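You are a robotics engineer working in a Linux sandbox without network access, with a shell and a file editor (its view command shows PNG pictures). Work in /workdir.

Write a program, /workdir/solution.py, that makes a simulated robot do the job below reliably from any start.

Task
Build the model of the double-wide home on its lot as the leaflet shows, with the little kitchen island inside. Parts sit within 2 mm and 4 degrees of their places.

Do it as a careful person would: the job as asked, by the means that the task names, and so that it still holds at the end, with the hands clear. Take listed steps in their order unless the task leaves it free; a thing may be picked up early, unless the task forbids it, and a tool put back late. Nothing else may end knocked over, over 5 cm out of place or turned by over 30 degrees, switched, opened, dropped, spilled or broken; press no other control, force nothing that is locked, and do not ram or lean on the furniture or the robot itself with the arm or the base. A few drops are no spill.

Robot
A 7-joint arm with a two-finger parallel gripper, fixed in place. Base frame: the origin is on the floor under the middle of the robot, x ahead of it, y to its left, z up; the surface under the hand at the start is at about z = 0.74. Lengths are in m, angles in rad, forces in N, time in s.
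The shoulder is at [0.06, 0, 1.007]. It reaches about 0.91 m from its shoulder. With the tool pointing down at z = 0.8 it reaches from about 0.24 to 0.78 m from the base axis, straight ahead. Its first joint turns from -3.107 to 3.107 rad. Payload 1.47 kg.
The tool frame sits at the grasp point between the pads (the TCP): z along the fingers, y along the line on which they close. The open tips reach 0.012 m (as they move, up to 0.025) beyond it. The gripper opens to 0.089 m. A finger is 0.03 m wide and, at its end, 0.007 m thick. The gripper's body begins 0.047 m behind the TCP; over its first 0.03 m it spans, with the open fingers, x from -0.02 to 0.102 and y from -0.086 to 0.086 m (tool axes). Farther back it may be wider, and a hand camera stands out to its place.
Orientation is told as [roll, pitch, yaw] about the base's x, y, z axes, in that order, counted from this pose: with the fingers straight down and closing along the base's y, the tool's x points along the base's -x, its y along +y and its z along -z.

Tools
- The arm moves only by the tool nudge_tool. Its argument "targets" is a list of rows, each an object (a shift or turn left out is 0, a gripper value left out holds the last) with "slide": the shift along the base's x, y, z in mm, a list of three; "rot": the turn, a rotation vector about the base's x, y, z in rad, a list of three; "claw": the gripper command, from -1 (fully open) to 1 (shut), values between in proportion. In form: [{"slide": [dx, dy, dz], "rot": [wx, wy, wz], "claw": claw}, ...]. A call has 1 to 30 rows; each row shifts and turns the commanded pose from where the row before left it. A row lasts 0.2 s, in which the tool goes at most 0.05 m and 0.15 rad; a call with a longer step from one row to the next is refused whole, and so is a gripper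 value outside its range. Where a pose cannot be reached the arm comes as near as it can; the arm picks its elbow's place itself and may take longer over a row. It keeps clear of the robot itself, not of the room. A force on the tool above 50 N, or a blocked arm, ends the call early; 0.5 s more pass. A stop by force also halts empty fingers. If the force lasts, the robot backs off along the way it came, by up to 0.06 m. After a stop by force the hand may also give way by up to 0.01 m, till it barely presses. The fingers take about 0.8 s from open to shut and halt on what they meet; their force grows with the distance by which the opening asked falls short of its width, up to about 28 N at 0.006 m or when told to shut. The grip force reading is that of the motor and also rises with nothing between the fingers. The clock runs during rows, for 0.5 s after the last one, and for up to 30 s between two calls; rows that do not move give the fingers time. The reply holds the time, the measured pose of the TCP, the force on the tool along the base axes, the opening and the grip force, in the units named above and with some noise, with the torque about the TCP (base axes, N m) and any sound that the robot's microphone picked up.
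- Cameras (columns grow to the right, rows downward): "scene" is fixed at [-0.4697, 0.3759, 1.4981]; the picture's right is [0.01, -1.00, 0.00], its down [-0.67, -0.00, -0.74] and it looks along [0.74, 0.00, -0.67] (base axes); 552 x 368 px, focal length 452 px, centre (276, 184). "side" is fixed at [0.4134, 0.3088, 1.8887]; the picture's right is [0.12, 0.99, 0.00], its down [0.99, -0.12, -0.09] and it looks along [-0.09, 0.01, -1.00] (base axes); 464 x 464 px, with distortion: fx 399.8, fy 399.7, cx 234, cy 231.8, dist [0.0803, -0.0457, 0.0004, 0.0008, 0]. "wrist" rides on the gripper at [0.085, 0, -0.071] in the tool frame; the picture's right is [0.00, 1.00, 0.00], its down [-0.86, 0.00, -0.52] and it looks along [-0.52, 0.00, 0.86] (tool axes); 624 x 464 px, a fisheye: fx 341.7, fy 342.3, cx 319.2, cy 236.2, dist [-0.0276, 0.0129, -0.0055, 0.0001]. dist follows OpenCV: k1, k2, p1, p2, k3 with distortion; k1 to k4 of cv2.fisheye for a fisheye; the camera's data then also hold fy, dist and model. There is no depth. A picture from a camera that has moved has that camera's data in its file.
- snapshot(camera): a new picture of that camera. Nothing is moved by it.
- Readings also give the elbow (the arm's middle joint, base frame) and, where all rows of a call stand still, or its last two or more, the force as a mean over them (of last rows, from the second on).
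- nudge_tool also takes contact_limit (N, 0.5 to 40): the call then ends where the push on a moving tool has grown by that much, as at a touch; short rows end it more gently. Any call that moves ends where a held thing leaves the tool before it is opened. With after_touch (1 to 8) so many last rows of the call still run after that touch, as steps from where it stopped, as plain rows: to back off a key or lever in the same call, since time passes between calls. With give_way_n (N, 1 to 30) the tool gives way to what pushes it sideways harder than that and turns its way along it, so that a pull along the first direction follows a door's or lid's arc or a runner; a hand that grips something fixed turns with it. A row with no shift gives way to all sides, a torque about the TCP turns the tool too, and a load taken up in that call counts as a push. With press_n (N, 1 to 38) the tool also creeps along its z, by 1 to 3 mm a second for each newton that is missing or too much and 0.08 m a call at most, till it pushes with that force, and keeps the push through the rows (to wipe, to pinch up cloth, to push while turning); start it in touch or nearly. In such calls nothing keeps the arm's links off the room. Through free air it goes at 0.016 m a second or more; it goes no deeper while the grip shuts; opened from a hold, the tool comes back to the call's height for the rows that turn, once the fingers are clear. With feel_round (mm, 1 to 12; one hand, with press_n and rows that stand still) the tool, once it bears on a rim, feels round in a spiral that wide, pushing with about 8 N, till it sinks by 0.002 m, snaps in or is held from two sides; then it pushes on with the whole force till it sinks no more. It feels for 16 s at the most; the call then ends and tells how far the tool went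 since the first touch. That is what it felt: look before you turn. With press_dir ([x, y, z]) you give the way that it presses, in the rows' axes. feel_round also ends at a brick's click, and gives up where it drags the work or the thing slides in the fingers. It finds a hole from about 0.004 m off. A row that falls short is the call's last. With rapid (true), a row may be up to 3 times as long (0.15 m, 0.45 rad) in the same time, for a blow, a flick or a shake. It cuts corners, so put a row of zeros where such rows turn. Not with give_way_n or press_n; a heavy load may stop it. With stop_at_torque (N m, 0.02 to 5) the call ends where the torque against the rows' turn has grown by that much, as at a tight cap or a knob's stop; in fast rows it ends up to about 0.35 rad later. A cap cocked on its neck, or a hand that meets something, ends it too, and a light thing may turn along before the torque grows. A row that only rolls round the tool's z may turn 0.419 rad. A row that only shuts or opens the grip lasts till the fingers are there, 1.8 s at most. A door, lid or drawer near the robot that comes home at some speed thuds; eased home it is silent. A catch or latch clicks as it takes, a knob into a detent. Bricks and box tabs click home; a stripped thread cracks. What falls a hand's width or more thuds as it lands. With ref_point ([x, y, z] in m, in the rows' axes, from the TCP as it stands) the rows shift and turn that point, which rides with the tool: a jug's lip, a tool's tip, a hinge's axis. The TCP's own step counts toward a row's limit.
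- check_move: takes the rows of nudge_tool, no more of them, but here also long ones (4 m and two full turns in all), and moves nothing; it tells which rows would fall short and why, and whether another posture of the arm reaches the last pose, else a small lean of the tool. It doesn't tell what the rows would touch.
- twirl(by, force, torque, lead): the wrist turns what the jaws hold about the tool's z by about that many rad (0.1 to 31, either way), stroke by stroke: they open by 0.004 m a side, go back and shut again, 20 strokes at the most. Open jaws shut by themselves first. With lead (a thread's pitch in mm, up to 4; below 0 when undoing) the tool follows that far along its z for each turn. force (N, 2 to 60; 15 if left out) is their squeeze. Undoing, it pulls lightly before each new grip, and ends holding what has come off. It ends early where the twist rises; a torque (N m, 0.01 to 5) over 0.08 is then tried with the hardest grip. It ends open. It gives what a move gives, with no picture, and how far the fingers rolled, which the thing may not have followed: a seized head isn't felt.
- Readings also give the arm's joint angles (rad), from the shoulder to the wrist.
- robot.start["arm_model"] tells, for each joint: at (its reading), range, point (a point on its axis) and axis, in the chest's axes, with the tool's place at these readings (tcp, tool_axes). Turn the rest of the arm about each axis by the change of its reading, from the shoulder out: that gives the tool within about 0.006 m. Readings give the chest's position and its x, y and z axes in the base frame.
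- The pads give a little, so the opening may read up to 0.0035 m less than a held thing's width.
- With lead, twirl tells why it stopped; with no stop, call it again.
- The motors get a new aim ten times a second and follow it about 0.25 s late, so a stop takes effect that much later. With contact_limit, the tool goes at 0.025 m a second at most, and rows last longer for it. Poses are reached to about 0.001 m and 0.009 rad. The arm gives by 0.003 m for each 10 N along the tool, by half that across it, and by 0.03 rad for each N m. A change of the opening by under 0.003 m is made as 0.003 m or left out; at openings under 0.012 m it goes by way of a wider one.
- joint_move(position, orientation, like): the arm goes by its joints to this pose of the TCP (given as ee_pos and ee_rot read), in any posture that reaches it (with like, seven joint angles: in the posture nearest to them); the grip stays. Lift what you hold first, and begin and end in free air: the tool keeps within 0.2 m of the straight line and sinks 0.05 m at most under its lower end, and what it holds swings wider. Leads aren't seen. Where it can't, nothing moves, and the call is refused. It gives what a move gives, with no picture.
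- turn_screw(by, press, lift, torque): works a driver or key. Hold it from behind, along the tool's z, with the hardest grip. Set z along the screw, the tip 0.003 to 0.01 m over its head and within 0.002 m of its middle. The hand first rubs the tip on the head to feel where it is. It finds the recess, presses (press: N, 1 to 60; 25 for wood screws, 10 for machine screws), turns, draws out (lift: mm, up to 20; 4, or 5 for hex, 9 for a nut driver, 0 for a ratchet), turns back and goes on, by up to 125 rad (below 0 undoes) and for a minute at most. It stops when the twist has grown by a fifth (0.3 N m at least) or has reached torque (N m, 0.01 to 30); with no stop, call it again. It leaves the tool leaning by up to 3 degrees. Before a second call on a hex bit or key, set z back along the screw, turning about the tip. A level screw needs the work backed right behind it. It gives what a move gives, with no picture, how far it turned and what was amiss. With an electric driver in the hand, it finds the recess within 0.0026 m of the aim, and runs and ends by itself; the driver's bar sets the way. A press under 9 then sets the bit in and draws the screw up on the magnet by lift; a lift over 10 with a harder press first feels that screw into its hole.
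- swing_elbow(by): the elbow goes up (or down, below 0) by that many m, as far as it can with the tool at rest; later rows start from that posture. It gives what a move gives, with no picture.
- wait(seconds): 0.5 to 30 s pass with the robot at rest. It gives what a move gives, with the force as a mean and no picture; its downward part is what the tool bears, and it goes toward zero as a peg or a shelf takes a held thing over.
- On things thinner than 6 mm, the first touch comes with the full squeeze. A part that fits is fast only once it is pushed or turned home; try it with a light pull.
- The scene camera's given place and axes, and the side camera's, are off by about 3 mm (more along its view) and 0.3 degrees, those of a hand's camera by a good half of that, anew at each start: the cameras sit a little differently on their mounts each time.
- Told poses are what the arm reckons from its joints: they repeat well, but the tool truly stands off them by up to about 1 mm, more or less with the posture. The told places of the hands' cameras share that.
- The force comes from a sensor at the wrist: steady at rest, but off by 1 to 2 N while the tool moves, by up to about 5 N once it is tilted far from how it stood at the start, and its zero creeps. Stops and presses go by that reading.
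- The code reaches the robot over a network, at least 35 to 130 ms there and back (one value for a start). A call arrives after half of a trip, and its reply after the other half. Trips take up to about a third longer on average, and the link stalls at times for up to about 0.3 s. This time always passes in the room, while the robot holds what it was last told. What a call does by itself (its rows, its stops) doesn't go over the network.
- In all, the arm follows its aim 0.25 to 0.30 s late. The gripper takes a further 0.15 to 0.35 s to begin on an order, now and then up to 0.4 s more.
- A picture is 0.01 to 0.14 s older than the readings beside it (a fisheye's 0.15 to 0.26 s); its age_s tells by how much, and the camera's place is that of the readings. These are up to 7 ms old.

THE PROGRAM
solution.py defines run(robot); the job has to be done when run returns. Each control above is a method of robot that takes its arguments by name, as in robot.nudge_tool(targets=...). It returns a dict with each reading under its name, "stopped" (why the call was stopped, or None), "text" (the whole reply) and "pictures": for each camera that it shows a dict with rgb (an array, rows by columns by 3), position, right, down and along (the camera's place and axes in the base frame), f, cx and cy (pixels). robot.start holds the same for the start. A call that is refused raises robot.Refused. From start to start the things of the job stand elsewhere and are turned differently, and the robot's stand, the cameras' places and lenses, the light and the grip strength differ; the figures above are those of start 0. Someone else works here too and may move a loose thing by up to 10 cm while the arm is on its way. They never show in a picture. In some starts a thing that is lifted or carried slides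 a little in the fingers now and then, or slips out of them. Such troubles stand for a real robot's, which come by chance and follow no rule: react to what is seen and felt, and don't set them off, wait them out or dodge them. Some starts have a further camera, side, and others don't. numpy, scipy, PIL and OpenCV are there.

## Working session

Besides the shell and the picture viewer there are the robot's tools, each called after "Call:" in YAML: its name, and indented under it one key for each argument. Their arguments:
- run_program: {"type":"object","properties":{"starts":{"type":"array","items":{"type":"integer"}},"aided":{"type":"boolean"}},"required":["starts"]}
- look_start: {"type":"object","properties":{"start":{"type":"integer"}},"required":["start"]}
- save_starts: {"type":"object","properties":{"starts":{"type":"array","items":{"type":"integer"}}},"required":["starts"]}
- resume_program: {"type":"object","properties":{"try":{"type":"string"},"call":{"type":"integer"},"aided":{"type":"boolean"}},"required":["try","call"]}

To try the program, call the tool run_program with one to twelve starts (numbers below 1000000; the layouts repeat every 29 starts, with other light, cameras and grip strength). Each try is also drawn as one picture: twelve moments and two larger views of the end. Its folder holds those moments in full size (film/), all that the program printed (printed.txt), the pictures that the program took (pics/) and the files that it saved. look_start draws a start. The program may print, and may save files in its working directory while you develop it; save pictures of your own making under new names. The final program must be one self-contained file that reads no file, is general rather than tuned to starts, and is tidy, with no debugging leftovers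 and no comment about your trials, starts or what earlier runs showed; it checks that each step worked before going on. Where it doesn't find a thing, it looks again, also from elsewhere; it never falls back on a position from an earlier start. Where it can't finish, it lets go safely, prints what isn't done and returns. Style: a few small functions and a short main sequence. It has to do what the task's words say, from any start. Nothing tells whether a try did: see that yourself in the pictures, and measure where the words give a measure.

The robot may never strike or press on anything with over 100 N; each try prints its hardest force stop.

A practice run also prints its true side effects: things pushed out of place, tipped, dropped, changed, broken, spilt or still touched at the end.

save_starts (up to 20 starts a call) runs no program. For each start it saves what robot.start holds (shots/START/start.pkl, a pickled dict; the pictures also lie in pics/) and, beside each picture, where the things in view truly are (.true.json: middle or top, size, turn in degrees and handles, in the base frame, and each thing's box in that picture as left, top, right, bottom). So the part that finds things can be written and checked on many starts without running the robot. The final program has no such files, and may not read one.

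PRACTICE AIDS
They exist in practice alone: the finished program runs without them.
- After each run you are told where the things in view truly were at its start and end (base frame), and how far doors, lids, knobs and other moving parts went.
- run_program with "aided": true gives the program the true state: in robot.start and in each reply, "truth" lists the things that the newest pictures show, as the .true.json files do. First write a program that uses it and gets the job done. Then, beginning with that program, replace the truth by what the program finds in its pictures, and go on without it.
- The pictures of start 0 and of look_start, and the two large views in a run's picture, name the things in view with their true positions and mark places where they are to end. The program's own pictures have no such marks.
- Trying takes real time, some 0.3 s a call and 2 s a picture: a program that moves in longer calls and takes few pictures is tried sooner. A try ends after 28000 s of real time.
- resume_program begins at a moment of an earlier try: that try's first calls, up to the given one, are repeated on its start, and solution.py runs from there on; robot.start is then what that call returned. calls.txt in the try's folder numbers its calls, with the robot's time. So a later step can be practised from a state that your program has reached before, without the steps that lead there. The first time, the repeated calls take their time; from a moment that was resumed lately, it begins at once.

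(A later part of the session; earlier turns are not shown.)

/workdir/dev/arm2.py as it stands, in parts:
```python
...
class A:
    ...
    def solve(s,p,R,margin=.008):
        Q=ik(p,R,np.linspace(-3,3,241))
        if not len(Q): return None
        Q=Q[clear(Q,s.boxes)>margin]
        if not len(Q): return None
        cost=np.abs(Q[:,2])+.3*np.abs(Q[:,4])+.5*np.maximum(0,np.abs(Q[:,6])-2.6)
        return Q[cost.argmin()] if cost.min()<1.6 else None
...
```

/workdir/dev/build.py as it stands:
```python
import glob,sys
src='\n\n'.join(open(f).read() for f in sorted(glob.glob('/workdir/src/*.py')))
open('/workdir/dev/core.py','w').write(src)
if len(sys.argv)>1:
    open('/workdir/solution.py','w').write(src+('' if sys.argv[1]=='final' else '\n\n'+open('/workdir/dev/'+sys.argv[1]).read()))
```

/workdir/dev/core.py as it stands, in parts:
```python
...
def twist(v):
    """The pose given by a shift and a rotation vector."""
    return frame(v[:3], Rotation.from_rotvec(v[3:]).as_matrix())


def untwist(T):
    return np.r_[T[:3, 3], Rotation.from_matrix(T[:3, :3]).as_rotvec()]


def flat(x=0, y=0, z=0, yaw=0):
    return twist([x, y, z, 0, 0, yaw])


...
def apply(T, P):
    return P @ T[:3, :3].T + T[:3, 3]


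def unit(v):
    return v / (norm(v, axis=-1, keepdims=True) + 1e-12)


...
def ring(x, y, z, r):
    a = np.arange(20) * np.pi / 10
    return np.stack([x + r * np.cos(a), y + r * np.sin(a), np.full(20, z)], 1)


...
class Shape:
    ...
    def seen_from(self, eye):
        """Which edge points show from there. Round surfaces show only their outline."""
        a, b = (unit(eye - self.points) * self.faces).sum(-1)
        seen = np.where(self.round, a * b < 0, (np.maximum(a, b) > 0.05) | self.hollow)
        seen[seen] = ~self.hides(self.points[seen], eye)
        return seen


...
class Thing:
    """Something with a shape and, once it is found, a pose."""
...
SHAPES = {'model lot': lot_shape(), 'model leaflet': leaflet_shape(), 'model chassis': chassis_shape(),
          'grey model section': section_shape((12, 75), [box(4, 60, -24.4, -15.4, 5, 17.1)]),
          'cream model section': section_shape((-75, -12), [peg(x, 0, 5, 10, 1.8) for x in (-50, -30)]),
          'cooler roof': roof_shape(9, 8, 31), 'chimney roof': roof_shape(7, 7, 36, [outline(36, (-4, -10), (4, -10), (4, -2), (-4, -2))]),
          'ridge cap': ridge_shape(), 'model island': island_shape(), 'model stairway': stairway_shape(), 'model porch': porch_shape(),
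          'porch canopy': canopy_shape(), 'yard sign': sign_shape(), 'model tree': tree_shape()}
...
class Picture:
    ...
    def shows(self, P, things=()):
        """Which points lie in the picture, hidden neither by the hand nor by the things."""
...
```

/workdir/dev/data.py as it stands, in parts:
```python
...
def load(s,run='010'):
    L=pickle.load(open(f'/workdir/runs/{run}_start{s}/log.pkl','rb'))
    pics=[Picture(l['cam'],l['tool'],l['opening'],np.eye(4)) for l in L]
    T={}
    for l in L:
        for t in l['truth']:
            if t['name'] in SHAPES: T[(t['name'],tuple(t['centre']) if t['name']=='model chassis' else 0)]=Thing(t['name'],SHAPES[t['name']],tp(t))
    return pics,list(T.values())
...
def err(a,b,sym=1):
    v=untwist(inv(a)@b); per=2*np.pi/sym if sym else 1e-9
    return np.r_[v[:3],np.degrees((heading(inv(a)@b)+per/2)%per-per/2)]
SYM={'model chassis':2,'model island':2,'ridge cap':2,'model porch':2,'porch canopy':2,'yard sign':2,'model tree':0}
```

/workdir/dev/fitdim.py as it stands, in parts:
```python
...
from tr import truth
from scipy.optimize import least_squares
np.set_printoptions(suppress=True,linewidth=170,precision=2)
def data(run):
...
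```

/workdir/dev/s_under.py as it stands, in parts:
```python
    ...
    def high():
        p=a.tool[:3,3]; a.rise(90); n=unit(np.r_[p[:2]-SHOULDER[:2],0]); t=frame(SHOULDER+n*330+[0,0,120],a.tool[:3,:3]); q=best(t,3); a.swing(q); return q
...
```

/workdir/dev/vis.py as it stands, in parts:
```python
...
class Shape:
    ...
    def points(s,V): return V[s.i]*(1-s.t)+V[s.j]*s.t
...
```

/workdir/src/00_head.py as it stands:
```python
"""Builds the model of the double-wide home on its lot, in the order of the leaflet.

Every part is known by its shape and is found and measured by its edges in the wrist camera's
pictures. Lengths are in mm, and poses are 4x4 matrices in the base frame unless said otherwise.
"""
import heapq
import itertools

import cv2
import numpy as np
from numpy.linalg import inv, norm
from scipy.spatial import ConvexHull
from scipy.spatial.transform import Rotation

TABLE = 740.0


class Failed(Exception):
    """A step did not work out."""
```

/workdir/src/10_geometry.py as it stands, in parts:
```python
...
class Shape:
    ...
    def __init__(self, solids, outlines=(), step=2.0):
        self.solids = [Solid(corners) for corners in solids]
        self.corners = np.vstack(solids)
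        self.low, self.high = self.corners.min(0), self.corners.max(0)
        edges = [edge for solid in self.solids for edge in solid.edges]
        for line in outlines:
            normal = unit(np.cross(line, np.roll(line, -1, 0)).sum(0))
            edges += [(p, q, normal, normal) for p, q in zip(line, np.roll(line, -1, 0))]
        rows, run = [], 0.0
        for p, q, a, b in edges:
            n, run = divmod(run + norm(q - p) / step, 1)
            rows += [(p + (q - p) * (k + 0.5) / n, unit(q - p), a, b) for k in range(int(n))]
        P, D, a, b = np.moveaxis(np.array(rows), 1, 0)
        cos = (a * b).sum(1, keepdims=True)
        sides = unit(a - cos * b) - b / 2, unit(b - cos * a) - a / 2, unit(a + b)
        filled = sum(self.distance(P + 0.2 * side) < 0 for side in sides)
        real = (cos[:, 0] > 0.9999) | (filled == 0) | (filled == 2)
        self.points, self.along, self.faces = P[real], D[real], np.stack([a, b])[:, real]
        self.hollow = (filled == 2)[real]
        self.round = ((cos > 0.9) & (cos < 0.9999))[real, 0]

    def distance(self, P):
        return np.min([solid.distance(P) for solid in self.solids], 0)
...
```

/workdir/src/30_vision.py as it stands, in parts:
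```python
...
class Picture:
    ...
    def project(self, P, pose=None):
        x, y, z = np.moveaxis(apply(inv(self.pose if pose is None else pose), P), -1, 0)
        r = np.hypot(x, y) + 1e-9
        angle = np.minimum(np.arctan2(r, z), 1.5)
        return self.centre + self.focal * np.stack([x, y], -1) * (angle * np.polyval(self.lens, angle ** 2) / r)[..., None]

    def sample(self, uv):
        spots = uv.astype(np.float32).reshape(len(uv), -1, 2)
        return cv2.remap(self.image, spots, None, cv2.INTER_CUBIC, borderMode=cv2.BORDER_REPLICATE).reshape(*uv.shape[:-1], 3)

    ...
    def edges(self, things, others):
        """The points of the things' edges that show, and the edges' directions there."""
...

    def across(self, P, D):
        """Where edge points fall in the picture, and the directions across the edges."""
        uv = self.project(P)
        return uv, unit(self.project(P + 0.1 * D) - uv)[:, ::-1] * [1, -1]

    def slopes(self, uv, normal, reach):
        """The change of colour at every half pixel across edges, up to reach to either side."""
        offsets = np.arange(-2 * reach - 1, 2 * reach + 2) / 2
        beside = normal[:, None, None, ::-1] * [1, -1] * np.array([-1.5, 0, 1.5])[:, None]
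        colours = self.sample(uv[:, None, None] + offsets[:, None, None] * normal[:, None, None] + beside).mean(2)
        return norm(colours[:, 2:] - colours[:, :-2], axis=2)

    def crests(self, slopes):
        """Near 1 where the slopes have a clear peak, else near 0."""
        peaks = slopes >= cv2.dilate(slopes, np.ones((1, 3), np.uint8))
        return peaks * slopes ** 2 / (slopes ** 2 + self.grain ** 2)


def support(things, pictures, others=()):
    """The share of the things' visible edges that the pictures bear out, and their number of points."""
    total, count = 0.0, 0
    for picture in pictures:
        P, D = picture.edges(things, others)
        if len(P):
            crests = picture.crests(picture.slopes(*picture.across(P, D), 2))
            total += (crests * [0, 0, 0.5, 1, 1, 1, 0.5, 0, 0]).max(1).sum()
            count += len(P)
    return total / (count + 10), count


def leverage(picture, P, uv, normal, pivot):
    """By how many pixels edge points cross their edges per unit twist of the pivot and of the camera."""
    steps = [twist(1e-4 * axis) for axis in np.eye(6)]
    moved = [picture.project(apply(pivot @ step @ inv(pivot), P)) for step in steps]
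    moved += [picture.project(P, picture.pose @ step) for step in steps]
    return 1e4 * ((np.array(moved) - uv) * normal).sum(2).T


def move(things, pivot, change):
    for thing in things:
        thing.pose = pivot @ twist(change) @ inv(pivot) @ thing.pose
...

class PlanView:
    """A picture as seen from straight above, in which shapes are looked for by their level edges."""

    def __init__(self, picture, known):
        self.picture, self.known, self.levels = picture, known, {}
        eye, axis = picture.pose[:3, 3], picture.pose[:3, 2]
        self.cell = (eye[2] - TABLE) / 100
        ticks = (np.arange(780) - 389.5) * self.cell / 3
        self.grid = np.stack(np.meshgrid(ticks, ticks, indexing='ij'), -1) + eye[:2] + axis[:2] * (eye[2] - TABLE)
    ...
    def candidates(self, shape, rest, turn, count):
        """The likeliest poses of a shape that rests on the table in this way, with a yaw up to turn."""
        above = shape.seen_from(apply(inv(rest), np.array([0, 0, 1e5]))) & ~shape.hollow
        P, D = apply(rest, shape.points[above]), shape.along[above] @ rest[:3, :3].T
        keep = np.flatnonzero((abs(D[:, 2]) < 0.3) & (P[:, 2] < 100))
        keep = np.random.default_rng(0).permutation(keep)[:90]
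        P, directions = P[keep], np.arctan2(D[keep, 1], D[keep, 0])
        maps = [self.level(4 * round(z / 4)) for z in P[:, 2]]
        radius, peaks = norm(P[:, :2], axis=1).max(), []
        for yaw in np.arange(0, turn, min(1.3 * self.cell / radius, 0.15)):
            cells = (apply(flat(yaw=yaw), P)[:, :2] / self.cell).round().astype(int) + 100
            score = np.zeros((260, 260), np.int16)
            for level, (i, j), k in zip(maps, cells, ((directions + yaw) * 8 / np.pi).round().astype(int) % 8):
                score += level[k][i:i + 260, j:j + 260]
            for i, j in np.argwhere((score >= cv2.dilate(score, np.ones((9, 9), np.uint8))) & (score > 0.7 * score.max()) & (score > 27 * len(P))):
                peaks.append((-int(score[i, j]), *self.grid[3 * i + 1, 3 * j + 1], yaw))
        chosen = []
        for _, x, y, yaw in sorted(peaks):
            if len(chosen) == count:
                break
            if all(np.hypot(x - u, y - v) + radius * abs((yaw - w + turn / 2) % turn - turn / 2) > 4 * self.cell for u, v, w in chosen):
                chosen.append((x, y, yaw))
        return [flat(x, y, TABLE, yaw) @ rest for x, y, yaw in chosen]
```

```bash
cd /workdir; python3 - <<'E'
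p='/workdir/src/30_vision.py'; s=open(p).read()
a=s.index('    def across(self'); b=s.index('class PlanView')
s=s[:a]+'''    def across(self, P, D):
        """Where edge points fall in the picture, and the directions across the edges."""
        uv = self.project(P)
        return uv, unit(self.project(P + 0.1 * D) - uv)[:, ::-1] * [1, -1]

    def profiles(self, uv, normal, reach):
        """At every half pixel across edges, up to reach: the change of colour, and how clearly it is an edge's."""
        offsets = np.arange(-2 * reach - 1, 2 * reach + 2) / 2
        beside = normal[:, None, None, ::-1] * [1, -1] * np.array([-1.5, 0, 1.5])[:, None]
        colours = self.sample(uv[:, None, None] + offsets[:, None, None] * normal[:, None, None] + beside)
        slopes = norm((colours[:, 2:] - colours[:, :-2]).mean(2), axis=2)
        askew = norm(colours[:, 1:-1, 2] - colours[:, 1:-1, 0], axis=2)
        peaks = slopes >= cv2.dilate(slopes, np.ones((1, 3), np.uint8))
        return slopes, peaks * slopes ** 4 / (slopes ** 4 + (self.grain ** 2 + 0.5 * askew ** 2) ** 2)

    def leverage(self, P, uv, normal, pivot):
        """By how many pixels edge points cross their edges per unit twist of the pivot."""
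        moved = [self.project(apply(pivot @ twist(1e-4 * axis) @ inv(pivot), P)) for axis in np.eye(6)]
        return 1e4 * ((np.array(moved) - uv) * normal).sum(2).T

    def support(self, things, others):
        """The share of the things' visible edge points that the picture bears out, and their number."""
        P, D = self.edges(things, others)
        if not len(P):
            return 0.0, 0
        crests = self.profiles(*self.across(P, D), 1)[1]
        return (crests * [0.5, 1, 1, 1, 0.5]).max(1).sum() / (len(P) + 5), len(P)

    def guess(self, P, D, slack, pivot):
        """Of many twists within the slack, the one that puts most edge points on edges of the picture."""
        uv, normal = self.across(P, D)
        levers, reach = self.leverage(P, uv, normal, pivot), 40
        crests = self.profiles(uv, normal, reach)[1]
        pixels = np.sqrt(((levers * slack) ** 2).sum(1).mean())
        random, best = np.random.default_rng(0), np.zeros((1, 6))
        for spread in (1, 0.3, 0.1):
            tries = np.vstack([best, random.choice(best, 1500) + spread * slack * random.normal(size=(1500, 6))])
            soft = cv2.GaussianBlur(crests, (0, 1), max(1.2, 0.4 * pixels * spread))
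            at = (2 * (tries @ levers.T + reach)).round().astype(int).clip(0, 4 * reach)
            scores = soft[np.arange(len(P)), at].mean(1) * np.exp(-0.005 * ((tries / slack) ** 2).sum(1))
            best = tries[np.argsort(-scores)[:25]]
        return best[0]

    def refinement(self, P, D, slack, pivot, offset):
        """The twist that draws edge points to the nearest edges, for a pivot that is off its prior by offset."""
        uv, normal = self.across(P, D)
        (slopes, crests), rows = self.profiles(uv, normal, 2), np.arange(len(P))
        crests = crests[:, 1:-1] * np.exp(-np.arange(-3, 4) ** 2 / 8)
        k = crests.argmax(1)
        a, b, c = (slopes[rows, k + j] for j in range(3))
        off = (k - 3) / 2 + np.clip((a - c) / np.minimum(a - 2 * b + c, -1e-6), -1, 1) / 4
        levers = self.leverage(P, uv, normal, pivot)
        weighted = levers.T * crests[rows, k] / (1 + 4 * off ** 2)
        return np.linalg.solve(weighted @ levers + np.diag(slack ** -2), weighted @ off - offset / slack ** 2)

    def fit(self, things, slack, others, pivot=None):
        """Moves the things as one till their edges lie on those of the picture, and returns their support.

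        The slack tells how far they may be off, as a twist of the pivot.
        """
        start = pivot = things[0].pose if pivot is None else pivot
        for step in range(5):
            P, D = self.edges(things, others)
            if len(P) < 10:
                return 0.0, len(P)
            if step == 0:
                every = len(P) // 300 + 1
                change = self.guess(P[::every], D[::every], np.array(slack), pivot)
            else:
                change = self.refinement(P, D, np.array(slack), pivot, untwist(inv(start) @ pivot))
            for thing in things:
                thing.pose = pivot @ twist(change) @ inv(pivot) @ thing.pose
            pivot = pivot @ twist(change)
        return self.support(things, others)


'''+s[b:]
s+='''

def calibrate(lot, pictures, others):
    """How the camera truly sits on the hand, from pictures of the lot taken from several sides."""
    sightings = []
    for picture in pictures:
        seen = Thing(lot.name, lot.shape, lot.pose)
        if picture.fit([seen], (3, 3, 3, 0.01, 0.01, 0.02), others)[0] > 0.5:
            P = picture.edges([seen], others)[0][::10]
            sightings.append((picture, apply(inv(seen.pose), P), picture.project(P)))

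    def errors(v):
        pose = lot.pose @ flat(v[0], v[1], TABLE - lot.pose[2, 3], v[2])
        pixels = [picture.project(apply(pose, P), picture.told @ twist(v[3:])) - uv for picture, P, uv in sightings]
        return np.r_[np.ravel(np.vstack(pixels or [0])) / 4, v / [20, 20, 0.1, 2, 2, 2, 0.004, 0.004, 0.004]]

    v = least_squares(errors, np.zeros(9), x_scale='jac').x
    lot.pose = lot.pose @ flat(v[0], v[1], TABLE - lot.pose[2, 3], v[2])
    return twist(v[3:])
'''
open(p,'w').write(s)
p='/workdir/src/00_head.py'; s=open(p).read()
s=s.replace("from scipy.spatial import ConvexHull","from scipy.optimize import least_squares\nfrom scipy.spatial import ConvexHull")
open(p,'w').write(s)
E
python3 dev/build.py
cat > dev/t8.py <<'E'
from data import *
for s in(29,30,36,41,43,50,55):
    pics,T=load(s); tr={t.name:t for t in T}
    lot=Thing('model lot',SHAPES['model lot'],tr['model lot'].pose.copy()); leaf=Thing('l',SHAPES['model leaflet'],tr['model leaflet'].pose)
    X=calibrate(lot,pics[1:5],[leaf])
    print(s,'X',untwist(X)*[1,1,1,1e3,1e3,1e3],'lot',err(tr['model lot'].pose,lot.pose))
    for p in pics:
        p.pose=p.told@X; t=Thing('',lot.shape,lot.pose); sc,n=p.fit([t],[2,2,2,.01,.01,.01],[leaf])
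        if s in(29,43): print('     ',round(sc,2),n,untwist(inv(lot.pose)@t.pose)*[1,1,1,1e3,1e3,1e3])
    pickle.dump(X,open(f'dev/X{s}.pkl','wb'))
E
python3 dev/t8.py
cat > dev/t11.py <<'E'
from data import *
import collections
R=collections.defaultdict(list); t00=time.time()
for s in(29,30,36,41,43,50,55):
    pics,T=load(s); X=pickle.load(open(f'dev/X{s}.pkl','rb')); known=[t for t in T if t.name in('model lot','model leaflet')]
    for k,p in enumerate(pics):
        if k<5: continue
        p.pose=p.told@X; pv=PlanView(p,known)
        for name,sh in SHAPES.items():
            if name in('model lot','model leaflet'): continue
            sym=SYM.get(name,1); true=[t for t in T if t.name==name]; res=[]
            for rank,c in enumerate(pv.candidates(sh,np.eye(4),2*np.pi/sym if sym else .01,8)):
                t=Thing(name,sh,c); sc,n=p.fit([t],[3,3,.5,.002,.002,3/norm(sh.high[:2])],known)
                e=min([err(u.pose,t.pose,sym) for u in true],key=norm); res.append((sc,n,rank,norm(e[:2])<3 and abs(e[3])<5,e,t.pose))
            for u in true:
                v=Thing(name,sh,u.pose); sc,n=p.fit([v],[1,1,.5,.002,.002,.01],[o for o in T if o is not u]); full=sh.seen_from(apply(inv(u.pose),p.pose[:3,3])).sum()
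                if n>.5*full:
                    hit=[r for r in res if r[3] and norm(r[5][:2,3]-u.pose[:2,3])<5]
                    R[name].append(('T',s,k,sc,n,hit[0][2] if hit else -1,max([h[0] for h in hit],default=0),norm(u.pose[:2,3]-p.pose[:2,3]),err(u.pose,v.pose,sym)))
            for r in res:
                if not r[3]:
                    near=min(T,key=lambda t:norm(t.pose[:2,3]-r[5][:2,3])); d=norm(near.pose[:2,3]-r[5][:2,3])
                    R[name].append(('F',s,k,r[0],r[1],near.name if d<60 else '-',d))
pickle.dump(R,open('dev/R.pkl','wb')); print(time.time()-t00)
for name,L in R.items():
    print(name); print('  true',' '.join(f"{r[3]:.2f}/{r[5]}"+('' if abs(r[6]-r[3])<.05 else f'({r[6]:.2f},{r[7]:.0f})') for r in sorted([r for r in L if r[0]=='T'],key=lambda r:r[3])))
    print('  false',' '.join(f"{r[3]:.2f}:{r[4]}:{r[5][-8:]}:{r[6]:.0f}" for r in sorted([r for r in L if r[0]=='F'],key=lambda r:-r[3])[:10]))
E
python3 dev/t11.py
```

```text
29 X [ 0.87 -0.82 -1.98 -1.44  1.12  0.44] lot [ 0.18 -0.41  0.    0.54]
      0.79 863 [-0.85  0.29 -0.97  2.74 -1.14 -0.37]
      0.84 921 [ 0.3   0.64  0.25 -0.2  -2.72  0.49]
      0.86 819 [-0.58  0.13 -0.2  -2.29  0.12 -0.78]
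      0.86 845 [ 0.46 -0.68 -0.59 -0.05  0.16  2.29]
      0.86 767 [-0.47 -0.26  0.33 -4.9   2.69 -4.07]
      0.84 531 [ 0.58  0.47  0.76 -3.16 -1.9   0.2 ]
      0.92 215 [-1.19  0.07  0.51 -2.47 -3.84 -3.96]
      0.85 647 [-0.12 -0.47  0.3  -1.77  2.07 -0.61]
      0.85 484 [-1.    0.52 -0.72  0.53  1.71 -6.39]
30 X [ 1.62  0.05 -1.84 -1.29  1.48 -0.01] lot [ 0.41 -0.41  0.   -0.29]
36 X [ 1.1  -0.43 -1.54  0.19  1.65  0.18] lot [-0.24 -0.17  0.   -0.44]
41 X [ 0.31  1.38 -0.95  0.96  0.3  -0.2 ] lot [ 0.52  1.39  0.   -0.46]
43 X [-0.92  0.76 -2.32 -0.44 -0.9  -0.29] lot [-1.09  1.17  0.   -0.3 ]
      0.75 687 [ 1.52 -0.59 -0.04  4.62 -0.34  2.17]
      0.8 916 [ 0.31 -0.63 -0.14  1.01  0.66  1.88]
      0.81 818 [ 0.46  1.04 -0.52  9.06  5.5  -0.23]
      0.82 822 [-0.06  0.12  0.51 -1.04  0.47 -1.1 ]
      0.79 764 [-0.6  -0.44 -0.71 -0.17  0.89  1.3 ]
      0.75 521 [ 0.44 -1.    0.31 -3.74 -1.19  2.53]
      0.88 207 [ 1.13 -0.79  0.27  3.   -4.1   3.68]
      0.77 626 [-0.2  -1.17 -0.3  -2.23  2.88 -0.42]
      0.78 496 [-0.68 -1.28 -0.66  0.4   3.31 -1.29]
50 X [ 0.38 -0.94 -0.75  1.74 -0.35  0.08] lot [ 1.18 -0.3   0.    0.76]
55 X [ 2.4  -0.39  0.7   0.5   1.66 -0.32] lot [ 0.54  1.77  0.   -0.37]Traceback (most recent call last):
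  File "/workdir/dev/t11.py", line 12, in <module>
    for rank,c in enumerate(pv.candidates(sh,np.eye(4),2*np.pi/sym if sym else .01,8)):
                            ~~~~~~~~~~~~~^^^^^^^^^^^^^^^^^^^^^^^^^^^^^^^^^^^^^^^^^^^^
  File "/workdir/dev/core.py", line 407, in candidates
    radius, peaks = norm(P[:, :2], axis=1).max(), []
                    ~~~~~~~~~~~~~~~~~~~~~~~~~~^^
    return umr_maximum(a, axis, None, out, keepdims, initial, where)
ValueError: zero-size array to reduction operation maximum which has no identity
```

```bash
cd /workdir; sed -i 's/np.array(\[0, 0, 1e5\])/np.array([0, 0, 1000])/' src/30_vision.py; python3 dev/build.py; python3 dev/t11.py
```

```text
Traceback (most recent call last):
  File "/workdir/dev/t11.py", line 12, in <module>
    for rank,c in enumerate(pv.candidates(sh,np.eye(4),2*np.pi/sym if sym else .01,8)):
                            ~~~~~~~~~~~~~^^^^^^^^^^^^^^^^^^^^^^^^^^^^^^^^^^^^^^^^^^^^
  File "/workdir/dev/core.py", line 407, in candidates
    radius, peaks = norm(P[:, :2], axis=1).max(), []
                    ~~~~~~~~~~~~~~~~~~~~~~~~~~^^
ValueError: zero-size array to reduction operation maximum which has no identity
```

```bash
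cd /workdir/dev; python3 - <<'E'
from core import *
for n,sh in SHAPES.items():
    print(n,len(sh.points),[int((sh.seen_from(np.array([0,0,z]))&~sh.hollow&(abs(sh.along[:,2])<.3)).sum()) for z in(300,1000,1e5)], np.unique(4*(sh.points[sh.seen_from(np.array([0,0,1000]))&~sh.hollow&(abs(sh.along[:,2])<.3),2]/4).round()))
E
```

```text
model lot 2101 [834, 834, 834] [12. 20. 28. 32.]
model leaflet 644 [26, 272, 272] [  0.  80. 300.]
model chassis 1200 [738, 602, 530] [ 0. 12.]
grey model section 1431 [552, 553, 553] [ 4. 16. 32. 40.]
cream model section 1468 [530, 531, 531] [ 4.  8. 32. 40.]
cooler roof 1595 [410, 410, 410] [ 8. 12. 16. 20. 24. 32.]
chimney roof 1615 [404, 404, 404] [ 8. 12. 16. 20. 24. 36.]
ridge cap 1183 [301, 301, 301] [24.]
model island 427 [97, 97, 97] [12.]
model stairway 278 [112, 112, 112] [ 4.  8. 12.]
model porch 363 [131, 131, 131] [16.]
porch canopy 2892 [114, 114, 114] [56.]
yard sign 510 [132, 132, 132] [ 8. 36.]
model tree 1154 [0, 0, 0] []
```

```bash
cd /workdir; python3 - <<'E'
p='/workdir/src/10_geometry.py'; s=open(p).read()
s=s.replace('''        self.hollow = (filled == 2)[real]
        self.round = ((cos > 0.9) & (cos < 0.9999))[real, 0]
''','''        self.round = ((cos > 0.9) & (cos < 0.9999))[real, 0]
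        self.hollow = (filled == 2)[real] & ~self.round
''')
open(p,'w').write(s)
E
sed -i 's/np.array(\[0, 0, 1000\])/np.array([0, 0, 1e4])/' src/30_vision.py; python3 dev/build.py; python3 dev/t11.py
```

```text
196.57629227638245
model chassis
  true 0.43/-1(0.00,41) 0.50/-1(0.00,52) 0.57/-1(0.00,61) 0.62/-1(0.00,109) 0.63/6 0.63/4 0.66/0 0.69/5 0.70/0 0.72/-1(0.00,37) 0.72/3 0.72/-1(0.00,252) 0.72/0 0.74/1 0.76/-1(0.00,255) 0.80/-1(0.00,271) 0.81/1 0.83/3 0.86/-1(0.00,246) 0.86/-1(0.00,153) 0.87/-1(0.00,147) 0.88/0 0.88/0 0.89/0
  false 0.85:211:-:76 0.79:212:-:69 0.72:840: chassis:3 0.71:291:-:116 0.70:131:-:75 0.68:678: chassis:16 0.67:159:-:118 0.61:822: chassis:16 0.60:479: section:11 0.60:479: section:11
grey model section
  true 0.70/2 0.77/0 0.78/0 0.80/1 0.81/0 0.82/0 0.82/0 0.83/1 0.84/0 0.84/0 0.84/0 0.87/0 0.90/0
  false 0.82:734: section:1 0.81:589: section:1 0.79:582: section:3 0.79:619: section:1 0.79:684: section:1 0.79:619: section:1 0.79:684: section:1 0.78:652: section:2 0.78:608: section:1 0.78:652: section:2
cream model section
  true 0.76/-1(0.00,146) 0.79/2 0.80/1 0.81/0 0.83/0 0.83/0 0.84/0 0.84/2 0.86/1 0.86/3 0.86/0 0.87/2 0.87/3 0.90/0
  false 0.81:657: section:1 0.81:657: section:1 0.81:942: section:1 0.79:862: section:1 0.79:435:-:66 0.78:718: section:1 0.78:915: section:3 0.77:838: section:1 0.77:946: section:1 0.76:929: section:3
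cooler roof
  true 0.78/-1(0.00,205) 0.80/-1(0.00,214) 0.81/0 0.84/0 0.85/0 0.87/0 0.88/-1(0.00,185) 0.89/-1(0.00,213) 0.89/-1(0.00,224) 0.89/-1(0.00,203) 0.90/0 0.91/0
  false 0.88:628:ney roof:2 0.88:569:ney roof:2 0.88:628:ney roof:2 0.87:671:ney roof:1 0.86:660:ney roof:1 0.85:672:ney roof:4 0.84:693:ney roof:1 0.84:693:ney roof:5 0.81:562:ney roof:0 0.81:452:ney roof:2
chimney roof
  true 0.78/0 0.79/-1(0.00,114) 0.80/4 0.83/0 0.83/0 0.83/1 0.84/0 0.88/1 0.88/0 0.89/1 0.90/1 0.90/1
  false 0.85:547:ler roof:2 0.85:646:ney roof:5 0.83:457:ler roof:1 0.82:473:ler roof:2 0.80:471:ler roof:2 0.78:575:ler roof:0 0.75:290: section:12 0.74:546:ney roof:5 0.74:461:ler roof:1 0.74:546:ney roof:4
ridge cap
  true 0.51/-1(0.00,38) 0.52/-1(0.00,26) 0.58/-1(0.00,110) 0.68/-1(0.00,195) 0.68/-1(0.00,94) 0.70/-1(0.00,123) 0.73/-1(0.00,52) 0.74/-1(0.00,75) 0.75/-1(0.00,137) 0.90/-1(0.00,171)
  false 0.79:471: section:30 0.78:447: section:35 0.77:516:-:79 0.76:490:-:61 0.75:514: section:28 0.74:537:-:103 0.74:470:l island:47 0.74:527: section:30 0.73:537:-:92 0.73:463:l island:48
model island
  true 0.73/-1(0.00,189) 0.79/2 0.79/-1(0.00,213) 0.80/-1(0.00,274) 0.80/7 0.81/-1(0.00,281) 0.82/1 0.83/-1(0.00,247) 0.84/0 0.84/0 0.85/0 0.85/1 0.90/0
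  false 0.80:226:l island:4 0.78:193:-:61 0.76:224:-:86 0.75:223:idge cap:53 0.73:223:-:96 0.71:221:idge cap:31 0.71:187:ard sign:54 0.71:222:del tree:54 0.70:187:ard sign:45 0.70:229:-:102
model stairway
  true 0.67/0 0.67/0 0.68/-1(0.00,125) 0.68/0 0.69/0 0.70/0 0.74/0 0.76/1 0.77/0 0.79/0 0.79/0 0.80/0 0.81/0
  false 0.59:190:stairway:13 0.59:188:-:322 0.57:181:-:116 0.57:165:-:94 0.57:165:-:99 0.57:135: section:7 0.56:165:-:90 0.56:165:stairway:4 0.56:161:-:92 0.56:163:-:119
model porch
  true 0.71/1 0.74/0 0.76/0 0.76/2 0.77/0 0.81/0 0.81/0 0.84/0 0.85/0 0.85/0 0.85/-1(0.00,272) 0.87/0 0.88/0 0.88/1
  false 0.85:288:el porch:4 0.61:242:-:72 0.61:244:-:82 0.60:141:-:75 0.59:245:-:82 0.58:117:-:88 0.57:228:-:87 0.56:251:-:72 0.55:169: section:27 0.54:211:-:105
porch canopy
  true 0.72/-1(0.00,179) 0.73/-1(0.00,195) 0.73/4 0.74/0 0.75/0 0.76/3 0.76/2 0.77/3 0.80/0 0.83/3 0.84/0 0.86/0
  false 0.65:134: chassis:31 0.60:114:ney roof:42 0.59:189:-:68 0.58:129:ney roof:43 0.55:116:-:73 0.53:205: chassis:26 0.53:221: section:53 0.53:198: chassis:28 0.52:274:-:79 0.52:286:-:83
yard sign
  true 0.58/-1(0.00,66) 0.73/5 0.74/2 0.75/-1(0.00,105) 0.76/3 0.77/0 0.77/-1(0.00,14) 0.77/-1(0.00,174) 0.79/-1(0.00,228) 0.81/0 0.81/6 0.81/0
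  false 0.63:292:-:77 0.62:306:-:256 0.61:315:stairway:59 0.61:279:-:110 0.60:282:-:76 0.59:309:-:66 0.59:292:ney roof:58 0.59:319:-:298 0.59:327:-:284 0.58:343:-:295
model tree
  true 0.38/4(0.44,22) 0.57/1 0.58/0 0.60/0 0.62/0 0.66/1 0.68/0 0.68/0 0.70/0 0.71/3 0.72/1 0.72/0
  false 0.57:25:-:190 0.53:31:-:121 0.53:139:del tree:5 0.50:62: section:15 0.50:21:-:142 0.48:49:-:137 0.48:147:del tree:7 0.47:57:-:222 0.47:145:del tree:6 0.41:140:-:85
```

```bash
cd /workdir; cat > dev/t12.py <<'E'
from data import *
import collections
def line(p,q,n=9): return np.linspace(p,q,n)
G={'model lot':{'concrete':line((-90,40,12),(90,40,12)),'lawn':line((-130,-50,11),(-20,-50,11)),'table':line((-100,-118,0),(100,-118,0))},
'model leaflet':{'paper':line((-204,-45,10),(-204,-10,220))},
'model chassis':{'rail':np.vstack([line((-90,y,12),(90,y,12)) for y in(-20.5,20.5)]),'gap':line((15,0,0),(50,0,0))},
'grey model section':{'wall':line((-90,-25.9,40),(90,-25.9,40)),'floor':line((-60,0,5),(-10,0,5)),'counter':line((10,-20,17),(55,-20,17))},
'cream model section':{'wall':line((-90,-25.9,40),(90,-25.9,40)),'floor':line((10,0,5),(60,0,5))},
'cooler roof':{'slope':line((20,-5,16.2),(90,-5,16.2)),'top':line((-5,-6,31),(5,-6,31)),'gable':line((102.5,-25,11.3),(102.5,22,22.8))},
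'chimney roof':{'slope':line((20,-5,16.2),(90,-5,16.2)),'top':np.vstack([line((x,-11,36),(x,-1,36)) for x in(-5.5,5.5)])},
'ridge cap':{'top':line((-90,0,25),(90,0,25))},'model island':{'top':line((-14,0,12.8),(14,0,12.8)),'table':line((-14,22,0),(14,22,0))},'model stairway':{'top':line((-4,5,12),(4,5,12))},
'model porch':{'top':line((-18,-6,16),(18,-6,16))},'porch canopy':{'top':line((-20,0,56),(20,0,56))},'yard sign':{'top':line((-18,0,36),(18,0,36))},'model tree':{'top':ring(0,0,65,11.8)}}
R=collections.defaultdict(list)
for s in(29,30,36,41,43,50,55):
    pics,T=load(s); X=pickle.load(open(f'dev/X{s}.pkl','rb')); white=None
    for p in pics[1:]+pics[:1]:
        p.pose=p.told@X
        for t in sorted(T,key=lambda t:t.name!='model lot'):
            o=[u for u in T if u is not t]; v=Thing('',t.shape,t.pose)
            if norm(t.pose[:3,3]-p.pose[:3,3])>560: continue
            sc,n=p.fit([v],[1,1,.5,.002,.002,.01],o)
            for g,P in G[t.name].items():
                P=apply(v.pose,P); ok=p.shows(P,o+[Thing('',t.shape,flat(z=-1)@v.pose)])
                if ok.mean()<.4: continue
                c=np.median(p.sample(p.project(P[ok])),0)
                if white is None: white=c; print(s,white)
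                l=np.log(c.clip(1)/white); R[t.name,g].append([l[0]-l[1],l[2]-l[1],l.mean()])
for k,v in R.items():
    v=np.array(v); print(f'{k[0]:20s}{k[1]:9s}{len(v):3d}',*[np.percentile(v[:,i],[2,50,98]) for i in range(3)])
E
python3 dev/t12.py
```

```text
29 [94.35 78.98 68.2 ]
30 [94.67 89.78 80.64]
36 [108.03  99.17  94.69]
41 [96.19 93.02 87.43]
43 [99.67 98.02 88.38]
50 [83.26 78.92 78.63]
55 [91.04 86.75 81.64]
model lot           concrete  49 [-0.02  0.01  0.04] [-0.05 -0.01  0.01] [-0.34 -0.03  0.21]
model lot           lawn      48 [-0.36 -0.3  -0.25] [-0.59 -0.46 -0.32] [-0.8  -0.48 -0.18]
model lot           table     38 [0.14 0.26 0.32] [-0.41 -0.29 -0.21] [-0.98 -0.45 -0.14]
model chassis       rail      75 [-0.07 -0.01  0.06] [0.   0.07 0.16] [-1.56 -1.   -0.51]
model chassis       gap       75 [0.08 0.24 0.33] [-0.34 -0.2   0.01] [-1.44 -0.85 -0.14]
cooler roof         slope     37 [-0.07 -0.02  0.02] [0.04 0.1  0.13] [-1.14 -0.66 -0.38]
cooler roof         top       37 [0.03 0.06 0.09] [-0.19 -0.15 -0.1 ] [-0.24  0.24  0.54]
chimney roof        slope     27 [-0.06 -0.01  0.02] [0.06 0.09 0.13] [-1.21 -0.7  -0.31]
chimney roof        top       19 [0.49 0.58 0.7 ] [-0.16 -0.12 -0.07] [-0.84 -0.49 -0.02]
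model porch         top       24 [0.05 0.14 0.18] [-0.27 -0.13 -0.01] [-0.71 -0.3   0.17]
model tree          top       19 [-0.64 -0.51 -0.36] [-0.7  -0.6  -0.42] [-1.32 -1.05 -0.63]
cooler roof         gable     33 [-0.03  0.01  0.04] [-0.02  0.01  0.04] [0.07 0.32 0.64]
porch canopy        top       20 [-0.27 -0.19 -0.12] [-0.02  0.02  0.12] [-0.85 -0.66 -0.21]
yard sign           top       16 [0.54 0.75 1.11] [-0.07  0.02  0.11] [-0.8  -0.57 -0.2 ]
cream model section wall      17 [-0.02  0.02  0.06] [-0.08 -0.05 -0.03] [-0.27  0.03  0.46]
cream model section floor     16 [0.02 0.13 0.2 ] [-0.25 -0.08 -0.02] [-1.61 -1.22 -0.84]
grey model section  wall      15 [-0.07 -0.04  0.  ] [0.   0.03 0.06] [-0.16  0.06  0.24]
model island        top       15 [0.05 0.16 0.2 ] [-0.18 -0.12  0.03] [-0.63 -0.48 -0.04]
model island        table     16 [0.04 0.18 0.25] [-0.36 -0.11  0.06] [-1.02 -0.79 -0.37]
model stairway      top       20 [-0.05 -0.01  0.01] [0.   0.03 0.06] [-0.15  0.11  0.39]
model leaflet       paper     17 [-0.01  0.01  0.05] [-0.03 -0.01  0.05] [-0.36 -0.06  0.26]
grey model section  floor     11 [-0.01  0.14  0.21] [-0.26 -0.17  0.  ] [-1.88 -1.39 -0.05]
grey model section  counter    9 [0.27 0.46 0.55] [-0.03  0.04  0.13] [-1.97 -1.7  -1.33]
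ridge cap           top       16 [-0.42 -0.29 -0.13] [-0.14 -0.09 -0.02] [-1.07 -0.82 -0.33]
```

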